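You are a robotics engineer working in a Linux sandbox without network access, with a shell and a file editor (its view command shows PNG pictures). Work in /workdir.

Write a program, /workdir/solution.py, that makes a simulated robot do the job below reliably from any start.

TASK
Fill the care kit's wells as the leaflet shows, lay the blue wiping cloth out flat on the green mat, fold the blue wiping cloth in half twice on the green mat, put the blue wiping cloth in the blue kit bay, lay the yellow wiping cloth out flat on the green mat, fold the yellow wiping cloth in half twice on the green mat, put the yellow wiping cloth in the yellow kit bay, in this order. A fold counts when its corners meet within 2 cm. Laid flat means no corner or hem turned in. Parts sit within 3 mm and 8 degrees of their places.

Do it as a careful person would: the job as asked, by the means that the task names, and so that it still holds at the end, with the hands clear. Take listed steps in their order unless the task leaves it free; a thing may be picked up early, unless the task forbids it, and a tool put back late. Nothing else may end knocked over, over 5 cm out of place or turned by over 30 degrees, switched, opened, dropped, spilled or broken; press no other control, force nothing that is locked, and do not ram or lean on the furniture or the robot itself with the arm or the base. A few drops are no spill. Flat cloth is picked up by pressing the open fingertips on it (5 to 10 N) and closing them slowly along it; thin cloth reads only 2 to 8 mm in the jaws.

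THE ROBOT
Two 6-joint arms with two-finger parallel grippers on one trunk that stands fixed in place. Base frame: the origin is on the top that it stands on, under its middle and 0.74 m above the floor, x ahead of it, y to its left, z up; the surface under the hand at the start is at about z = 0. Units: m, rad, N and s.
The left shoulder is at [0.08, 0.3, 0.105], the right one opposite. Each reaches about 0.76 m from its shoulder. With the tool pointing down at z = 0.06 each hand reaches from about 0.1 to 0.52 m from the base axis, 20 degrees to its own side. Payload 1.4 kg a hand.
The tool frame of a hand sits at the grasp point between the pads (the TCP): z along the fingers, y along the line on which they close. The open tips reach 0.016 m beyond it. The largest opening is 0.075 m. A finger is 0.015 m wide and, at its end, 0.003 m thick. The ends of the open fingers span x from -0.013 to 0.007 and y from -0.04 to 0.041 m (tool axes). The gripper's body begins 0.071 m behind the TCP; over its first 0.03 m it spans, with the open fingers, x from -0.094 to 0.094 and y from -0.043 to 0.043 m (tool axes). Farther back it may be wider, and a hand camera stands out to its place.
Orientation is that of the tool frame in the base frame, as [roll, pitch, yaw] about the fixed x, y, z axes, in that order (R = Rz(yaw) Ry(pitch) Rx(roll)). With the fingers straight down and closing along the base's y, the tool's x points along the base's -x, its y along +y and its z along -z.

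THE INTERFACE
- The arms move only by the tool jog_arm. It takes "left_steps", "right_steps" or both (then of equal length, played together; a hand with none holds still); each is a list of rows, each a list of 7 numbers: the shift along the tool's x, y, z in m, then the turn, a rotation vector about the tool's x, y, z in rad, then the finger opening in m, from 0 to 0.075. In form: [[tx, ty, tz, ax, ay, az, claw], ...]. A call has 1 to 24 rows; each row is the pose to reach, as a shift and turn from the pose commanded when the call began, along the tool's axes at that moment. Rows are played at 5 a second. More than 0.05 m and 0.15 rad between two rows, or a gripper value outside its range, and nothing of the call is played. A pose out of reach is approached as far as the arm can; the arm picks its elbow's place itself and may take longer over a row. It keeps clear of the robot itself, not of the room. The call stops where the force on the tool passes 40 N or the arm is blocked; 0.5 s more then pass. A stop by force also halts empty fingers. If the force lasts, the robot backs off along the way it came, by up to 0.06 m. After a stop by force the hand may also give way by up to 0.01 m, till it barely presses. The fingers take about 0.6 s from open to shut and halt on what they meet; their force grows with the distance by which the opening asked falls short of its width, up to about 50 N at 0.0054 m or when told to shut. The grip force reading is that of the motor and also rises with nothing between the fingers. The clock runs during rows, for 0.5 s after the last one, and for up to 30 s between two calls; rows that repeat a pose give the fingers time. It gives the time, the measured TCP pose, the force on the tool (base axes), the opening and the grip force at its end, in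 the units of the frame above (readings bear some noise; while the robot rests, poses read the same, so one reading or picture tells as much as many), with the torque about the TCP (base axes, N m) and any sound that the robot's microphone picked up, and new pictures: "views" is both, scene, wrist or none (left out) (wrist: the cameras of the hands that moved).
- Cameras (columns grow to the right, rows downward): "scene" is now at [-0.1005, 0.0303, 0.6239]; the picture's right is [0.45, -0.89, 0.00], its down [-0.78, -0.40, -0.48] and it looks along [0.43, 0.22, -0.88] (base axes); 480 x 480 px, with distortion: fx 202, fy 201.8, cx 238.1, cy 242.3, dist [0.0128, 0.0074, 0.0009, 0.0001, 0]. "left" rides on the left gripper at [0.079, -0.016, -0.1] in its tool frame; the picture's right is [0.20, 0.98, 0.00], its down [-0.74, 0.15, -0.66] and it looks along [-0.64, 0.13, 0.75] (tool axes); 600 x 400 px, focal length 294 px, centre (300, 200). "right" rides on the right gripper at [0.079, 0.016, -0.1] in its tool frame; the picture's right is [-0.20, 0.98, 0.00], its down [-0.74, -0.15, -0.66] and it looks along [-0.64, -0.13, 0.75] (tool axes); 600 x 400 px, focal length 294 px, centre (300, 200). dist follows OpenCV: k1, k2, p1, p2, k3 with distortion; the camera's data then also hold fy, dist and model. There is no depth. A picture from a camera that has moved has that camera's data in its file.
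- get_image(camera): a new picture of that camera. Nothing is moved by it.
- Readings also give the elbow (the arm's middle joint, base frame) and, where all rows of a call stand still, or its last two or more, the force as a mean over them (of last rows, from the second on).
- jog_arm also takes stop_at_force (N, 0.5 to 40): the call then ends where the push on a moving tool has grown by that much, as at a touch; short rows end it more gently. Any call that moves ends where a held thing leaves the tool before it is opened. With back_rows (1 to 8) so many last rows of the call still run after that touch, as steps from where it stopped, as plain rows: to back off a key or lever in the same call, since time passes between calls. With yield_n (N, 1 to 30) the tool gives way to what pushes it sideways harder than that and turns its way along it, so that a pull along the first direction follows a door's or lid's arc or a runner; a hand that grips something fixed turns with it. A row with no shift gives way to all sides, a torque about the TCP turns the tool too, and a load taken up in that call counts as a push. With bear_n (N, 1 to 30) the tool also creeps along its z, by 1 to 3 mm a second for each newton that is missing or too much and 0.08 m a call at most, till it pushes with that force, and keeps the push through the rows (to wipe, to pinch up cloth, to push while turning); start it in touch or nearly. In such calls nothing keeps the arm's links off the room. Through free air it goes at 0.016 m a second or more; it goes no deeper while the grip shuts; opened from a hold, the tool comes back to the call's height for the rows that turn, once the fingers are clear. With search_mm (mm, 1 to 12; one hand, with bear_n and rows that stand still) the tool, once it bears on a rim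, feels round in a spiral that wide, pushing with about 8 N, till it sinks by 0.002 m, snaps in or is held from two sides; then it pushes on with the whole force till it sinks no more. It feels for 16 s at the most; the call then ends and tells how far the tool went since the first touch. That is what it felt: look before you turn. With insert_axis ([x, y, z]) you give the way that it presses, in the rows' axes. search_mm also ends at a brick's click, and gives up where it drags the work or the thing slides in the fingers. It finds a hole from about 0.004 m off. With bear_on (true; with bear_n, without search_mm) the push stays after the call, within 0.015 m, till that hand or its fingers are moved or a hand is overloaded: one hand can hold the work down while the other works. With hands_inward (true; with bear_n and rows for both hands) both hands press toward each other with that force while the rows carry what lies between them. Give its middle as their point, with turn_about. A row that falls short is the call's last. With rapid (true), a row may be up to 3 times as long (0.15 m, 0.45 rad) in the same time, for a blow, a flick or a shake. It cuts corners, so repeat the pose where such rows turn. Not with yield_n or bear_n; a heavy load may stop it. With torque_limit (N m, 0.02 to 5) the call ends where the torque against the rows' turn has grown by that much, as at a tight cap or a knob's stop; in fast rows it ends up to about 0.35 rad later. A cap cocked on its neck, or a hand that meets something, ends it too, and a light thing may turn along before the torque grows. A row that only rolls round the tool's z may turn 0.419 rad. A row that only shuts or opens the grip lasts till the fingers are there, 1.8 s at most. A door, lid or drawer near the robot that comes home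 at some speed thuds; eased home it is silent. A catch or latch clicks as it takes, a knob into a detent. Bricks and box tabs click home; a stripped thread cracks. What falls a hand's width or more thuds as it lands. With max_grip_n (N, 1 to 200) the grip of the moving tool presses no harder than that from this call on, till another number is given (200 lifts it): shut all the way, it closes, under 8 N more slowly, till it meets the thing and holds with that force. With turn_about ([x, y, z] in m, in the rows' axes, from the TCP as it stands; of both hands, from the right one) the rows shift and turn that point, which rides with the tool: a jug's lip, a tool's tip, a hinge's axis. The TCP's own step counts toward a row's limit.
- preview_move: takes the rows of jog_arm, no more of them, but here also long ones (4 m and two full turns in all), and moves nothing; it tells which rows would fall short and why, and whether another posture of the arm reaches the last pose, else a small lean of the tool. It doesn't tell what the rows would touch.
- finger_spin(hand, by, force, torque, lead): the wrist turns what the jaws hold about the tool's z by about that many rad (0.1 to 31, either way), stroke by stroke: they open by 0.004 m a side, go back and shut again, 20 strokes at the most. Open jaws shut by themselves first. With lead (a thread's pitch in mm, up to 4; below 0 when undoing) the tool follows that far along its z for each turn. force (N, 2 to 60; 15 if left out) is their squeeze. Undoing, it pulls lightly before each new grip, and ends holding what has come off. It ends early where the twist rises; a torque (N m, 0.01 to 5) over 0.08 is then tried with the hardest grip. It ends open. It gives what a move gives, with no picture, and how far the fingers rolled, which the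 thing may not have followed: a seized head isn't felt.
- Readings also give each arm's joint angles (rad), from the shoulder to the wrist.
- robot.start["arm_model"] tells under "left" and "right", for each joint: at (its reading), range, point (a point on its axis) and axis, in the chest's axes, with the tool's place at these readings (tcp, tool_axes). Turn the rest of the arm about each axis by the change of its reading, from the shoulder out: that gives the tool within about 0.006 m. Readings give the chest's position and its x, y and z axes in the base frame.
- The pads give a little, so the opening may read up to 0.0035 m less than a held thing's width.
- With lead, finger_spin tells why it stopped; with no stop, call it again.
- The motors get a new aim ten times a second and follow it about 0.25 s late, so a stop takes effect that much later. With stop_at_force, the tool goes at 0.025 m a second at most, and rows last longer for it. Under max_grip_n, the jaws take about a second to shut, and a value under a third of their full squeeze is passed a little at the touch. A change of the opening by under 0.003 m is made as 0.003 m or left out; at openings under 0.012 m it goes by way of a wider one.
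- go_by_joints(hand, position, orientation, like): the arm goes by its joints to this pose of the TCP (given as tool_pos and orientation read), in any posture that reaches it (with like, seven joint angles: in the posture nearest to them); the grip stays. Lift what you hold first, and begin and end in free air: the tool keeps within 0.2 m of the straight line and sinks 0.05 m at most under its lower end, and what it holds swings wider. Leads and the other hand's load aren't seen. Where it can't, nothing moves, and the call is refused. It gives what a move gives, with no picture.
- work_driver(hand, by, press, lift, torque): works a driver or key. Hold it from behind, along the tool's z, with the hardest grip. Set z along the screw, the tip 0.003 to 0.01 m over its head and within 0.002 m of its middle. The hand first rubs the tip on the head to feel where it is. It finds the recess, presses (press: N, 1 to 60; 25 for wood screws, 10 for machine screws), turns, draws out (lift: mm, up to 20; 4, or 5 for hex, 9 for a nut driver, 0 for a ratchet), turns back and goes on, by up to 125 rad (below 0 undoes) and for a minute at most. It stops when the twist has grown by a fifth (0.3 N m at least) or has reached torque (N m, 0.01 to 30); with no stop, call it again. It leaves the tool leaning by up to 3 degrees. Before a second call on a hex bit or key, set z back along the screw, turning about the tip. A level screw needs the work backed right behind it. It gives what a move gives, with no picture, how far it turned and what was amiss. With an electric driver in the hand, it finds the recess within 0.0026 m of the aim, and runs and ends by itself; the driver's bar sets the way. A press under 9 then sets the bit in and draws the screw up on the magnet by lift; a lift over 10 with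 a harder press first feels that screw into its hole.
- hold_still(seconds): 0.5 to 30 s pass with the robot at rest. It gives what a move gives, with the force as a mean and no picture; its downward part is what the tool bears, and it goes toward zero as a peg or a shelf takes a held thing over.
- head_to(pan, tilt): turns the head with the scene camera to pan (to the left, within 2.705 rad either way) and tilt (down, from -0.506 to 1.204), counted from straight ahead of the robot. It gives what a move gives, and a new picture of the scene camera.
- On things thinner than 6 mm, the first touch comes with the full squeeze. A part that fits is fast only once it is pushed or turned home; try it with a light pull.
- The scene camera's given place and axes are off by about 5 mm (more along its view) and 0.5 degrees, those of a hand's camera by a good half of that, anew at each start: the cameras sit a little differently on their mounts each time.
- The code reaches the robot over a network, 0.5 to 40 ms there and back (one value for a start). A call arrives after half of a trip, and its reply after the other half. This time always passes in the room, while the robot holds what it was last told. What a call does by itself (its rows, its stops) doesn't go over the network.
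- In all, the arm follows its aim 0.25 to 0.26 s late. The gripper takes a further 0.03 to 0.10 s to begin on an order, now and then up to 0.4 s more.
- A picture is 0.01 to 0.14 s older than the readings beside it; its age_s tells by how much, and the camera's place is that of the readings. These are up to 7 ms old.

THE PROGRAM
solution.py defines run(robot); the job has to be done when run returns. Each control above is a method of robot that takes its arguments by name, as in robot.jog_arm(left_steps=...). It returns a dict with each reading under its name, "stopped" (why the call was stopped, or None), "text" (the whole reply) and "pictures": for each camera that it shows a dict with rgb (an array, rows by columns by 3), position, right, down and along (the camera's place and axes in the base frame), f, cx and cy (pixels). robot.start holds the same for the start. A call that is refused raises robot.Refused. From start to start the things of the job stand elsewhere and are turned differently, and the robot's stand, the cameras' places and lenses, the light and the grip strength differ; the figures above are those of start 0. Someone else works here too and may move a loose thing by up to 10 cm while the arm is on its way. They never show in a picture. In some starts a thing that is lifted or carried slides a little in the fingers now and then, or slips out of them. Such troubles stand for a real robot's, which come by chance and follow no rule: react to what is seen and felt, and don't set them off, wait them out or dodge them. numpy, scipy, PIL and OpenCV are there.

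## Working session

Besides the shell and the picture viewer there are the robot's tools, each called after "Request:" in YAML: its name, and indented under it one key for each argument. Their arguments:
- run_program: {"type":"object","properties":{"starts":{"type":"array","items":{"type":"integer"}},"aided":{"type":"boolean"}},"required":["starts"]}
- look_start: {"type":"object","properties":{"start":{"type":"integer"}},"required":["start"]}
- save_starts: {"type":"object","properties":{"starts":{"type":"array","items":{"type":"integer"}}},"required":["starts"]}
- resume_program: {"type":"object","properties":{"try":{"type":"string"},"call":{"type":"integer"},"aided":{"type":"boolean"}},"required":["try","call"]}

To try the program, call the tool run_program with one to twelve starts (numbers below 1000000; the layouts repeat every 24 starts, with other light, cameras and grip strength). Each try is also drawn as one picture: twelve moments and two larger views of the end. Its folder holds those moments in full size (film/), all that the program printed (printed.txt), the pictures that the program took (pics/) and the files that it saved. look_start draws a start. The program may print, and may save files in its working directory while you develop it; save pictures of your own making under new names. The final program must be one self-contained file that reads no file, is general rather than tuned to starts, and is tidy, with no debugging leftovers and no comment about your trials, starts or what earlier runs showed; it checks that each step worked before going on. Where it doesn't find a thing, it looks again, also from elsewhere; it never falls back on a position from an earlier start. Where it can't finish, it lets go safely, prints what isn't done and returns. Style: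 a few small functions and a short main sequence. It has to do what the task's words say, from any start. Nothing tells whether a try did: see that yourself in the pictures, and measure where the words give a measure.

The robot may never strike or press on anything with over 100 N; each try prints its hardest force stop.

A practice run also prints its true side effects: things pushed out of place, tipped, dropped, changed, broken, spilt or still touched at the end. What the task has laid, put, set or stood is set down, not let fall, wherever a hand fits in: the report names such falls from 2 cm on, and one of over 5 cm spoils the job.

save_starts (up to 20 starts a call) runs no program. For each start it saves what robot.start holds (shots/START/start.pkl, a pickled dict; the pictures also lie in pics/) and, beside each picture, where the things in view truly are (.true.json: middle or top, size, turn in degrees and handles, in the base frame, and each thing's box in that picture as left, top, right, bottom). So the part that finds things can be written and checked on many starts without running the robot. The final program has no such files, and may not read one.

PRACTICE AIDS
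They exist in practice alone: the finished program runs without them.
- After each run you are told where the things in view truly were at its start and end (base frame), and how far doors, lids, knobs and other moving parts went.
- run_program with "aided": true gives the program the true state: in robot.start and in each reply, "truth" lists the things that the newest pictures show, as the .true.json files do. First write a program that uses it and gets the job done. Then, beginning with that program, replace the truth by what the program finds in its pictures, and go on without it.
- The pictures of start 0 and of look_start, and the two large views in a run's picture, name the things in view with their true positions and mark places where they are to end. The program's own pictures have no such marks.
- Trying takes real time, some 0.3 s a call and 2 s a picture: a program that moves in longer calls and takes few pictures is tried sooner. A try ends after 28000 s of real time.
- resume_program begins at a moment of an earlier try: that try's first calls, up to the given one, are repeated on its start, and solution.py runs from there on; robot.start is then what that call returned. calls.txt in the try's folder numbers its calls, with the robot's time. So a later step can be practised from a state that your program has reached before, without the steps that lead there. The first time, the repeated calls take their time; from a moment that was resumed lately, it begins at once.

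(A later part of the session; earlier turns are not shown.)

```bash
cd /workdir; tail -8 src/core.py; cat src/parts.py
```

```text
            return rig.register(view, None)
    raise Trouble("the mat and the tray were not found")


def find_tray_again(rig):
    """Fits the tray anew from above, in case it has been pushed; gives the view."""
    rig.doubt[rig.TRAY, rig.TRAY] += np.diag(rig.SPREAD[rig.TRAY] ** 2)
    return rig.look_from(rig.left, apply(rig.tray, (0, -0.04, 0.34)), rig.tray[:3, 3])


# ---------------------------------------------------------------- seeing the parts

STANDING_SPREAD = np.array([0.01, 0.01, 0.0003, 0.002, 0.002])
GRIPPED_SPREAD = np.array([0.002, 0.002, 0.0004, 0.012, 0.012, 0.004])
HELD_SPREAD = np.array([0.0006, 0.0005, 0.002, 0.006, 0.03, 0.02])
LIKE_ENOUGH = 0.6
# Where the camera is and where it looks to find the parts, in the mat's frame.
SURVEY = (((0, .16), (0, .02)), ((-.03, -.1), (-.03, .02)), ((.02, .02), (.13, 0)), ((-.05, -.1), (0, -.17)), ((0, .25), (0, .3)))


def band_sides(part, band, count):
    """A band as a prism: its corners at height zero, and the outward direction of the side after each."""
    if part.round:
        angles = np.arange(count) * 2 * np.pi / count
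        return ahead(angles) * band[2], ahead(angles + np.pi / count)
    corners = np.array([(1, -1, 0), (1, 1, 0), (-1, 1, 0), (-1, -1, 0)]) * [*band[2:4], 0]
    points = np.linspace(corners, np.roll(corners, -1, 0), count // 4, endpoint=False, axis=1)
    return points.reshape(-1, 3), np.repeat(ahead(np.arange(4) * np.pi / 2), count // 4, 0)


def likeness(view, part, poses):
    """How well the picture's colours match the part at each of these poses; 1 at best."""
    eyes = apply(np.linalg.inv(poses), view.eye)[:, None]
    matched, total, spill = 0, 0, 0
    for band in part.bands:
        ring, outward = band_sides(part, band, 12)
        ring = (ring + np.roll(ring, -1, 0)) / 2
        points = np.vstack([ring + UP * z for z in np.linspace(*band[:2], 7)[1::2]])
        normals = np.tile(outward, (3, 1)) * (band[1] - band[0]) * (band[2] + band[3]) / 3
        for end, sign in ((part.bands[0], -1), (part.bands[-1], 1)):
            if band is end:
                points = np.vstack([points, 0.8 * ring + UP * band[sign > 0]])
                normals = np.vstack([normals, np.tile(sign * UP * band[2] * band[3], (12, 1))])
        labels = view.label_at(view.project(apply(poses, points)))
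        weights = (unit(eyes - points) * normals).sum(-1).clip(0) * (0.5 if band[4] == WHITE else 1)
        matched += (weights * np.where(labels == HIDDEN, 0.4, labels == band[4])).sum(1)
        total += weights.sum(1)
        if band[4] != WHITE:
            sideways = unit(np.cross(eyes, UP))
            beside = sideways * ((sideways * ring).sum(-1).max(1)[:, None, None] + 0.007)
            around = np.hstack([side * beside + UP * z for side in (-1, 1) for z in np.linspace(*band[:2], 3)])
            labels = view.label_at(view.project(apply(poses, around)))
            spill = np.maximum(spill, (labels == band[4]).mean(1))
    return matched / total - 0.6 * spill


def part_edges(part, eye):
    """The part's outline and colour borders as seen from `eye`: points, tangents, outward directions, colours."""
    edges = []
    for index, band in enumerate(part.bands):
        corners, outward = band_sides(part, band, 48 if part.round else 24)
        middles, along = (corners + np.roll(corners, -1, 0)) / 2, np.cross(UP, outward)
        facing = ((eye - middles) * outward).sum(1) > 0
        found = [(point + UP * band[0], way, -UP) for point, way in zip(middles[facing], along[facing])]
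        if band is part.bands[-1]:
            found += [(point + UP * band[1], way, UP) for point, way in zip(middles[~facing], along[~facing])]
        found += [(corner + UP * z, UP, unit(corner)) for corner in corners[facing != np.roll(facing, 1)]
                  for z in np.arange(band[0] + 0.002, band[1] - 0.001, 0.0025)]
        points, tangents, directions = np.reshape(found, (-1, 3, 3)).swapaxes(0, 1)
        seen = np.ones(len(points), bool)
        for above in part.bands[index + 1:]:
            for z in np.linspace(*above[:2], 3):
                cut = (points + (eye - points) * (z - points[:, 2:]) / (eye[2] - points[:, 2:]))[:, :2] / above[2:4]
                seen &= (norm(cut) if part.round else np.abs(cut).max(1)) > 0.99
        edges.append((points[seen], tangents[seen], directions[seen], np.full(seen.sum(), band[4])))
    return [np.concatenate(values) for values in zip(*edges)]


def seek_edges(view, part, pose, reach):
    """The part's edge points, which of them the view shows within `reach` pixels, and where."""
    points, tangents, outward, colours = part_edges(part, apply(np.linalg.inv(pose), view.eye))
    return points, *view.edges(apply(pose, points), tangents @ pose[:3, :3].T, outward @ pose[:3, :3].T, colours, reach)


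def edge_share(view, part, pose):
    return seek_edges(view, part, pose, 1)[1].mean()


def fit_part(view, part, pose, pivot, spread):
    """Fits the part's edges, letting it shift and turn in the frame `pivot` by about `spread`."""
    twist, inside = np.zeros(6), np.linalg.inv(pivot) @ pose
    for reach in (8, 5, 3, 2):
        twists = twist + 1e-6 * np.eye(7, 6, -1)
        poses = pivot @ frame(twists[:, :3], twists[:, 3:]) @ inside
        points, found, pixels, normals = seek_edges(view, part, poses[0], reach)
        misses = ((view.project(apply(poses, points[found])) - pixels) * normals).sum(-1)
        twist += robust_step((misses[1:] - misses[0]).T / 1e-6, misses[0], np.diag(spread ** -2.0), twist, reach)[0]
    return pivot @ frame(twist[:3], twist[3:]) @ inside


def floor_height(rig, points):
    """The height of the table, the mat or the tray under these points."""
    on_mat = np.abs(apply(np.linalg.inv(rig.mat), points)[..., :2]).max(-1) < MAT_HALF
    x, y, _ = np.moveaxis(apply(np.linalg.inv(rig.tray), points), -1, 0)
    on_tray = (x > TRAY_BOX[0]) & (x < TRAY_BOX[1]) & (y > TRAY_BOX[2]) & (y < TRAY_BOX[3])
    in_bay = (np.abs(np.abs(x) - BAY_X[BLUE]) < BAY_HALF) & (np.abs(y) < BAY_HALF)
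    return np.select([in_bay, on_tray, on_mat], [TRAY_FLOOR, TRAY_TOP, MAT_TOP], 0.0)


def floor_grid(rig, centre, reach):
    """Places within `reach` of the pose `centre` where a part can rest."""
    steps = np.arange(-reach, reach, 0.004)
    spots = apply(centre, np.stack(np.meshgrid(steps, steps, [0.0]), -1).reshape(-1, 3))
    spots[:, 2] = floor_height(rig, spots)
    return spots[(spots[:, 2] < TRAY_TOP) & (norm(spots - rig.left.base) > 0.075)]


def spot_standing(rig, view, part, centre, reach, turned=True):
    """The likeness and the pose of the part where it best fits the view, within `reach` of the pose `centre`."""
    feet, key = floor_grid(rig, centre, reach), next(band for band in part.bands if band[4] != WHITE)
    front = feet + UP * np.mean(key[:2]) + key[3] * unit((view.eye - feet) * [1, 1, 0])
    feet = feet[view.label_at(view.project(front)) == key[4]]
    if not len(feet):
        return 0, None
    turns = heading(centre[:, 0]) + np.radians(np.arange(0, 180, 6) if turned and not part.round else [0])
    poses = frame(feet, turns[:, None, None] * UP).reshape(-1, 4, 4)
    pose = poses[(likeness(view, part, poses) + 0.15 * (poses[:, 2, 3] == MAT_TOP)).argmax()]
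    fit = fit_part(view, part, pose, pose, np.r_[STANDING_SPREAD, 0.2 if turned else 0.005])
    return likeness(view, part, fit[None])[0] - 0.1 * (pose[2, 3] != MAT_TOP), fit


def lid_first(view, part, pose):
    """The pose of a square case that lies flat, turned so that the dark seam of its lid is where it belongs."""
    middle = apply(pose, part.bands[-1][1] / 2 * UP)
    poses = frame(middle, np.arange(4)[:, None] * np.pi / 2 * UP) @ frame(-middle) @ pose
    across = apply(poses, np.outer(part.bands[0][1] + np.linspace(-0.007, 0.007, 15), UP)) + UP * part.bands[0][3]
    light = np.exp(view.light_at(view.project(across)))
    return poses[(ndimage.grey_closing(light, (1, 7)) - light)[:, 2:-2].max(1).argmax()]


def spot_fallen(rig, part, place):
    """The part's pose if views from three sides show that it lies on its side rather than stands at `place`, or None."""
    eyes = place[:3, 3] + 0.25 * UP + 0.09 * ahead(heading(place[:3, 3] - rig.left.base) + np.radians([100, 180, 260]))
    views = [rig.look_from(rig.left, eye, place[:3, 3]) for eye in eyes]
    spots, key = floor_grid(rig, place, 0.07), next(band for band in part.bands if band[4] != WHITE)
    stands = [spot_standing(rig, view, part, place, 0.07)[1] for view in views]
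    poses = [np.array([place, *(pose for pose in stands if pose is not None)])]
    for side in range(1 if part.round else 2):
        lying = frame((-np.mean(key[:2]), 0, key[2 + side]), (0, np.pi / 2, 0)) @ level(0, 0, side * np.pi / 2)
        seen = sum(view.label_at(view.project(spots + UP * key[2 + side])) == key[4] for view in views)
        poses.append(frame(spots[seen > 0], np.radians(np.arange(0, 360, 8))[:, None, None] * UP).reshape(-1, 4, 4) @ lying)
    poses = np.concatenate(poses)
    pose = poses[sum(likeness(view, part, poses) for view in views).argmax()]
    if pose[2, 2] > 0.5:
        return None
    return lid_first(views[1], part, pose) if part.bands[-1][4] == PURPLE else pose


def rise(rig, arm):
    """Draws the hand up and, where it is stretched far out, back."""
    out = (arm.aim[:3, 3] - arm.base) * [1, 1, 0]
    shift = UP * max(0, 0.17 - arm.aim[2, 3]) - unit(out) * max(0, norm(out) - 0.46)
    rig.move({arm: [frame(shift) @ arm.aim]}, 0.04, speed=0.2)


def survey(rig, wanted):
    """Looks over the mat, from one side after the other; gives the poses of those wanted parts that it sees.

    The first one must be among them, even if it hardly looks like itself."""
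    best = {part: (0.3 if part is wanted[0] else LIKE_ENOUGH, None) for part in wanted}
    for eye, target in SURVEY:
        view = rig.look_from(rig.left, apply(rig.mat, (*eye, 0.36)), apply(rig.mat, (*target, 0)))
        for part in wanted:
            best[part] = max(best[part], spot_standing(rig, view, part, rig.mat, MAT_HALF + 0.09), key=lambda seen: seen[0])
        if min(score for score, _ in best.values()) > 0.78:
            break
    if best[wanted[0]][1] is None:
        raise Trouble("it is not to be seen")
    return {part: pose for part, (_, pose) in best.items() if pose is not None}


# ---------------------------------------------------------------- filling the wells

ROOM_TO_SLIDE = 0.011


def hand_points(width):
    """Points on the fingers, the gripper's plate and the camera, in the tool's frame."""
    fingers = []
    for side in (-1, 1):
        tip, root, _ = finger_corners(width, side).reshape(3, 2, 2, 3)
        fingers.append(np.linspace(*np.linspace(tip, root, 9, axis=1), 6).reshape(-1, 3))
    plate = list(itertools.product(np.linspace(-0.094, 0.01, 7), np.linspace(-0.05, 0.05, 7), [-0.071]))
    camera = list(itertools.product((0.06, 0.08, 0.1), np.linspace(-0.036, 0.036, 5), (-0.08, -0.1, -0.12)))
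    return np.vstack([*fingers, plate, camera])


def clearance(poses, points, others):
    """The least distance, for each pose, between these points and the parts in `others`."""
    least = np.full(len(poses), 0.1)
    for part, place in others.items():
        if place is not None:
            local = apply(np.linalg.inv(place) @ poses, points)
            half, height = np.max(part.bands, 0)[2:4], part.bands[-1][1]
            aside = norm(local[..., :2]) - half[0] if part.round else (np.abs(local[..., :2]) - half).max(-1)
            least = np.minimum(least, np.maximum(aside, np.abs(local[..., 2] - height / 2) - height / 2).min(1))
    return least


def grip_width(part, hold):
    """The part's width between the jaws, given its pose in the tool's frame."""
    half = np.max(part.bands, 0)[2:4]
    return 2 * (half[0] if part.round else np.abs(hold[1, :2]) @ half)


def well_pose(rig, part):
    return rig.tray @ level(part.well_x, WELL_ROW, np.pi / 2, TRAY_FLOOR)


def rate_holds(rig, part, place, yaws, tilt, gap, others):
    """The best hand pose on the part at `place` among these yaws, with its merit (below zero: not usable)."""
    arm, tip = rig.left, apply(place, UP * part.grip_z)
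    poses = hand_pose(tip, yaws, tilt)
    hold = np.linalg.inv(poses[0]) @ place
    room = np.minimum(arm.room(poses), arm.room(raised(poses, 0.042)))
    free = clearance(poses, hand_points(min(grip_width(part, hold) + gap, OPEN)), others)
    sight = clearance(poses, np.linspace(arm.mount[:3, 3], hold[:3, 3]), others)
    twist = np.abs(wrap(yaws - heading(tip - arm.base)))
    merit = 2.4 + 40 * free.clip(max=0.012) + 10 * sight.clip(max=0.02) - 0.1 * twist
    merit += room.clip(max=0.3) + 8 * room.clip(max=0.075)
    merit[(room < 0.03) | (free < 0.001)] = -9
    return poses[merit.argmax()], merit.max()


def plan_carry(rig, part, place, goal, others):
    """The hand's poses to take the part at `place` and to set it at `goal`, or None."""
    plans = []
    for tilt in np.radians(np.arange(0, 45, 2)):
        ends = [rate_holds(rig, part, end, np.radians(np.arange(-130, 140, 10)) if part.round
                           else heading(end[None, :, 0]) + across, tilt, gap, others)
                for across in ([0] if part.round else [0, -np.pi / 2, np.pi])
                for end, gap in ((place, 0.022), (goal, 0.006))]
        plans += [(take[1] + put[1] - 2 * tilt ** 2, take[0], put[0]) for take, put in zip(ends[::2], ends[1::2])]
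    merit, take, put = max(plans, key=lambda plan: plan[0])
    return (take, put) if merit > 0 else None


def travel(rig, pose, others, load=np.zeros((0, 3)), grip=None):
    """Lifts the left hand as far as needed to clear the parts, swings it over the table and lowers it to the pose."""
    arm = rig.left
    points = np.vstack([hand_points(OPEN if grip else arm.width), load])
    for height in np.arange(0.04, 0.26, 0.01):
        ends = [arm.leaned(raised(end, max(0, height - tip_of(end)[2]))) for end in (arm.aim, pose)]
        way = arm.true_pose(np.linspace(*arm.solve(np.array(ends)), 40))
        way[:, 0, 3] = way[:, 0, 3].clip(max=max(*way[[0, -1], 0, 3], rig.mat[0, 3] + 0.07))
        if apply(way, points)[..., 2].min() > TRAY_TOP + 0.008 and clearance(way, points, others).min() > 0.012:
            break
    rig.move({arm: [ends[0], *way[4::5], pose]}, speed=0.15 if grip else 0.1, grips={arm: grip or arm.grip}, rest=2)


def take_part(rig, part, pose, place, others):
    """Grips the standing part; gives its pose in the tool's frame."""
    arm, width = rig.left, grip_width(part, np.linalg.inv(pose) @ place)
    above = raised(pose, part.bands[-1][1] - part.grip_z + 0.012)
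    travel(rig, above, {**others, part: place}, grip=min(width + 0.022, OPEN))
    score, seen = spot_standing(rig, rig.look(arm), part, place, 0.012, turned=False)
    if score < LIKE_ENOUGH or norm((seen - place)[:3, 3]) > 0.012:
        raise Trouble("it is no longer where it was seen")
    turn = 0 if part.round else wrap(heading(seen[:, 0]) - heading(place[:, 0]), np.pi)
    pose = frame(seen[:3, 3], UP * turn) @ frame(-place[:3, 3]) @ pose
    rig.move({arm: [raised(pose, 0.025), pose]}, speed=0.08)
    rig.settle(arm)
    rig.set_grip(arm, [width + 0.012, width + 0.006, width + 0.002, 0, 0])
    if abs(arm.width - width) > 0.007:
        raise Trouble(f"the jaws closed to {arm.width} m")
    view = rig.look(arm)
    tool = tool_in(view, arm)
    place = level(*seen[:2, 3], heading(place[:, 0]), place[2, 3])
    place = place @ level(0, 0, wrap(heading(tool[:, 1]) - heading(place[:, 0]), np.pi / 2))
    place = frame(tool[:3, 1] * (tool[:3, 1] @ (tool[:3, 3] - apply(place, UP * part.grip_z)))) @ place
    return np.linalg.inv(tool) @ fit_part(view, part, place, place, GRIPPED_SPREAD)


def tool_in(view, arm):
    """The tool's pose as the registered view of its camera gives it."""
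    return view.pose @ np.linalg.inv(arm.camera(arm.errors)) @ arm.pose


def holds_part(arm):
    return arm.grip == 0 and arm.width > 0.015


def spot_held(view, arm, part, hold):
    """The part's pose in the tool's frame: `hold`, unless the view shows that it has slid."""
    if not holds_part(arm):
        raise Trouble("it has slipped out of the fingers")
    tool = tool_in(view, arm)
    starts = [raised(tool, -drop) @ frame(turn=(0, pitch, 0)) @ hold
              for drop in np.arange(0, part.bands[-1][1] - part.grip_z, 0.005) for pitch in (0, -0.15, 0.15)]
    fits = np.array([fit_part(view, part, start, tool, HELD_SPREAD) for start in starts])
    scores = [edge_share(view, part, fit) for fit in fits] + likeness(view, part, fits)
    fit = fits[scores.argmax() if scores.max() > scores[0] + 0.17 else 0]
    ends = view.project(apply(np.array([fit, tool @ hold]), [0 * UP, part.bands[-1][1] * UP]))
    return hold if norm(ends[0] - ends[1]).max() < 4 else np.linalg.inv(tool) @ fit


def hand_for(part, goal, hold, like):
    """The tool's pose that brings the held part to `goal`, turned as near to the pose `like` as its shape allows."""
    spin = heading((like @ hold)[:, 0]) - heading(goal[:, 0])
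    return goal @ level(0, 0, spin if part.round else spin - wrap(spin, np.pi)) @ np.linalg.inv(hold)


def let_go(rig, part):
    """Opens the jaws and lifts them clear. A part that they hold in the air is first lowered on to what is under it."""
    arm, tip = rig.left, tip_of(rig.left.pose)
    drop = tip[2] - part.bands[-1][1] - floor_height(rig, tip)
    if holds_part(arm) and drop > 0:
        with contextlib.suppress(Trouble):
            rig.move({arm: [raised(arm.aim, -drop - 0.02)]}, speed=0.04)
    rig.follow({arm: np.linspace(arm.command, arm.q, 4)})
    rig.set_grip(arm, [arm.width + 0.008] * 2)
    rig.move({arm: [raised(arm.aim, by) for by in (0.03, part.bands[-1][1] - part.grip_z + 0.018)]}, speed=0.07)


def plan_standing_up(rig, part, place, others):
    """The hand's poses to take the fallen part at a slant and stand it on the mat, or else to lay it where that can be done."""
    arm, points, middle = rig.left, hand_points(OPEN), part.grip_z * UP
    grips = hand_pose(middle, *np.radians(np.mgrid[0:360:90, -90:91:5].reshape(2, -1))) @ frame(0.008 * UP)
    grips = grips[(np.abs((place @ grips)[:, 2, 1]) < 0.1) & ((place @ grips)[:, 2, 2] < -0.5)]
    x, y, turn = np.mgrid[-0.08:0.13:0.05, -0.12:0.13:0.06, 0:2 * np.pi:np.pi / 6].reshape(3, -1)
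    standing = rig.mat @ frame(np.c_[x, y, np.full_like(x, MAT_TOP)], np.outer(turn, UP))
    standing = standing[clearance(standing, [middle], others) > 0.06]
    lying = standing @ frame(-apply(place, middle) * [1, 1, 0] - floor_height(rig, place[:3, 3]) * UP) @ place

    def merit(poses):
        floor = (apply(poses, points)[..., 2] - floor_height(rig, apply(poses, points))).min(1)
        room = np.min([arm.room(poses), arm.room(raised(poses, 0.04)), 50 * floor, 10 * clearance(poses, points, others)], 0)
        return np.where(room > 0.03, room.clip(max=0.2) - poses[:, 2, 2], -9)

    handy = np.max([merit(lying @ grip) for grip in grips[np.abs(grips[:, 2, 2] + 0.7) < 0.03]], 0).clip(max=0)
    for goals, bonus in ((standing, 0), (lying, handy)):
        merits = merit(place @ grips)[:, None] + [merit(goals @ grip) for grip in grips] + bonus
        if (merits > 0).any():
            grip, goal = np.unravel_index(merits.argmax(), merits.shape)
            return place @ grips[grip], goals[goal] @ grips[grip]
    raise Trouble("there is no room to stand it up")


def stand_up(rig, part, place, others):
    arm, (take, put) = rig.left, plan_standing_up(rig, part, place, others)
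    rings = np.vstack([band_sides(part, band, 12)[0] + z * UP for band in part.bands for z in band[:2]])
    travel(rig, raised(take, 0.04), others, grip=OPEN)
    rig.move({arm: [take]}, speed=0.06)
    rig.set_grip(arm, [0.06, 0.05, 0.04, 0, 0])
    travel(rig, raised(put, 0.03), others, apply(np.linalg.inv(take) @ place, rings))
    rig.move({arm: [raised(put, -0.003)]}, speed=0.03)
    let_go(rig, part)


def insert(rig, part, hold, twist):
    """Lines the held part up over its well, feels round for the opening and sets it down; tells whether it is in."""
    arm, depth = rig.left, TRAY_TOP - TRAY_FLOOR
    pose = hand_for(part, well_pose(rig, part) @ level(0, 0, twist), hold, arm.pose)

    def sunk():
        return TRAY_TOP - (arm.pose @ hold)[2, 3]

    rig.move({arm: [raised(pose, depth + 0.003)]}, speed=0.04)
    rig.settle(arm)
    for aside in (0 * UP, *0.0025 * ahead(np.arange(6) * np.pi / 3)):
        rig.move({arm: frame(aside + np.outer((depth + 0.005, depth - 0.01), UP)) @ pose}, speed=0.03, trimmed=True)
        if sunk() > 0.0045:
            rig.move({arm: [raised(arm.pose, sunk() - depth - 0.003)]}, speed=0.03)
        if sunk() > 0.0105:
            break
    if sunk() > 0.0055 and holds_part(arm):
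        return True
    rig.move({arm: [raised(pose, depth + 0.015)]}, speed=0.04, rest=1)
    return False


def stow_part(rig, part, place, others):
    """Brings one part to its well, or else to a handier place on the mat; tells whether it is in the well."""
    arm, well = rig.left, well_pose(rig, part)
    if not part.round:
        view = rig.look_from(arm, apply(place, 0.24 * UP), place[:3, 3])
        place = fit_part(view, part, place, place, np.r_[STANDING_SPREAD, 0.2])
    for goal in (well, *(rig.mat @ level(x, y, 1.1, MAT_TOP) for y in (0.1, 0.03, -0.04) for x in (0.03, 0.1, -0.04))):
        if plan := plan_carry(rig, part, place, goal, others):
            break
    else:
        raise Trouble("there is no room to grip it")
    hold = take_part(rig, part, plan[0], place, others)
    foot = apply(hold, band_sides(part, part.bands[0], 12)[0] - ROOM_TO_SLIDE * UP)
    travel(rig, raised(hand_for(part, goal, hold, plan[1]), 0.028 + ROOM_TO_SLIDE), others, foot)
    if goal is well:
        for twist in (0, 0.04, -0.04):
            hold = spot_held(rig.look(arm), arm, part, hold)
            if insert(rig, part, hold, twist):
                let_go(rig, part)
                return True
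        goal = place
        travel(rig, raised(hand_for(part, goal, hold, plan[0]), 0.028 + ROOM_TO_SLIDE), others, foot)
    hold = spot_held(rig.look(arm), arm, part, hold)
    rig.move({arm: [raised(hand_for(part, goal, hold, arm.pose), -0.002)]}, speed=0.04)
    let_go(rig, part)
    return False


def fill_well(rig, part):
    """Puts the part in its well, after those before it. After a mishap it is sought anew, and stood up if it has fallen."""
    stowed, mishap = {other: well_pose(rig, other) for other in PARTS[:PARTS.index(part)]}, False
    for attempt in range(8):
        try:
            rise(rig, rig.left)
            if attempt:
                find_tray_again(rig)
            places = survey(rig, PARTS[len(stowed):])
            others = {**stowed, **{other: place for other, place in places.items() if other is not part}}
            if mishap and (fallen := spot_fallen(rig, part, places[part])) is not None:
                stand_up(rig, part, fallen, others)
            elif stow_part(rig, part, places[part], others):
                return
        except Trouble as trouble:
            print(f"Seeking the {part.name} again: {trouble}.")
            let_go(rig, part)
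            mishap = True
    raise Trouble("it would not go in")
```

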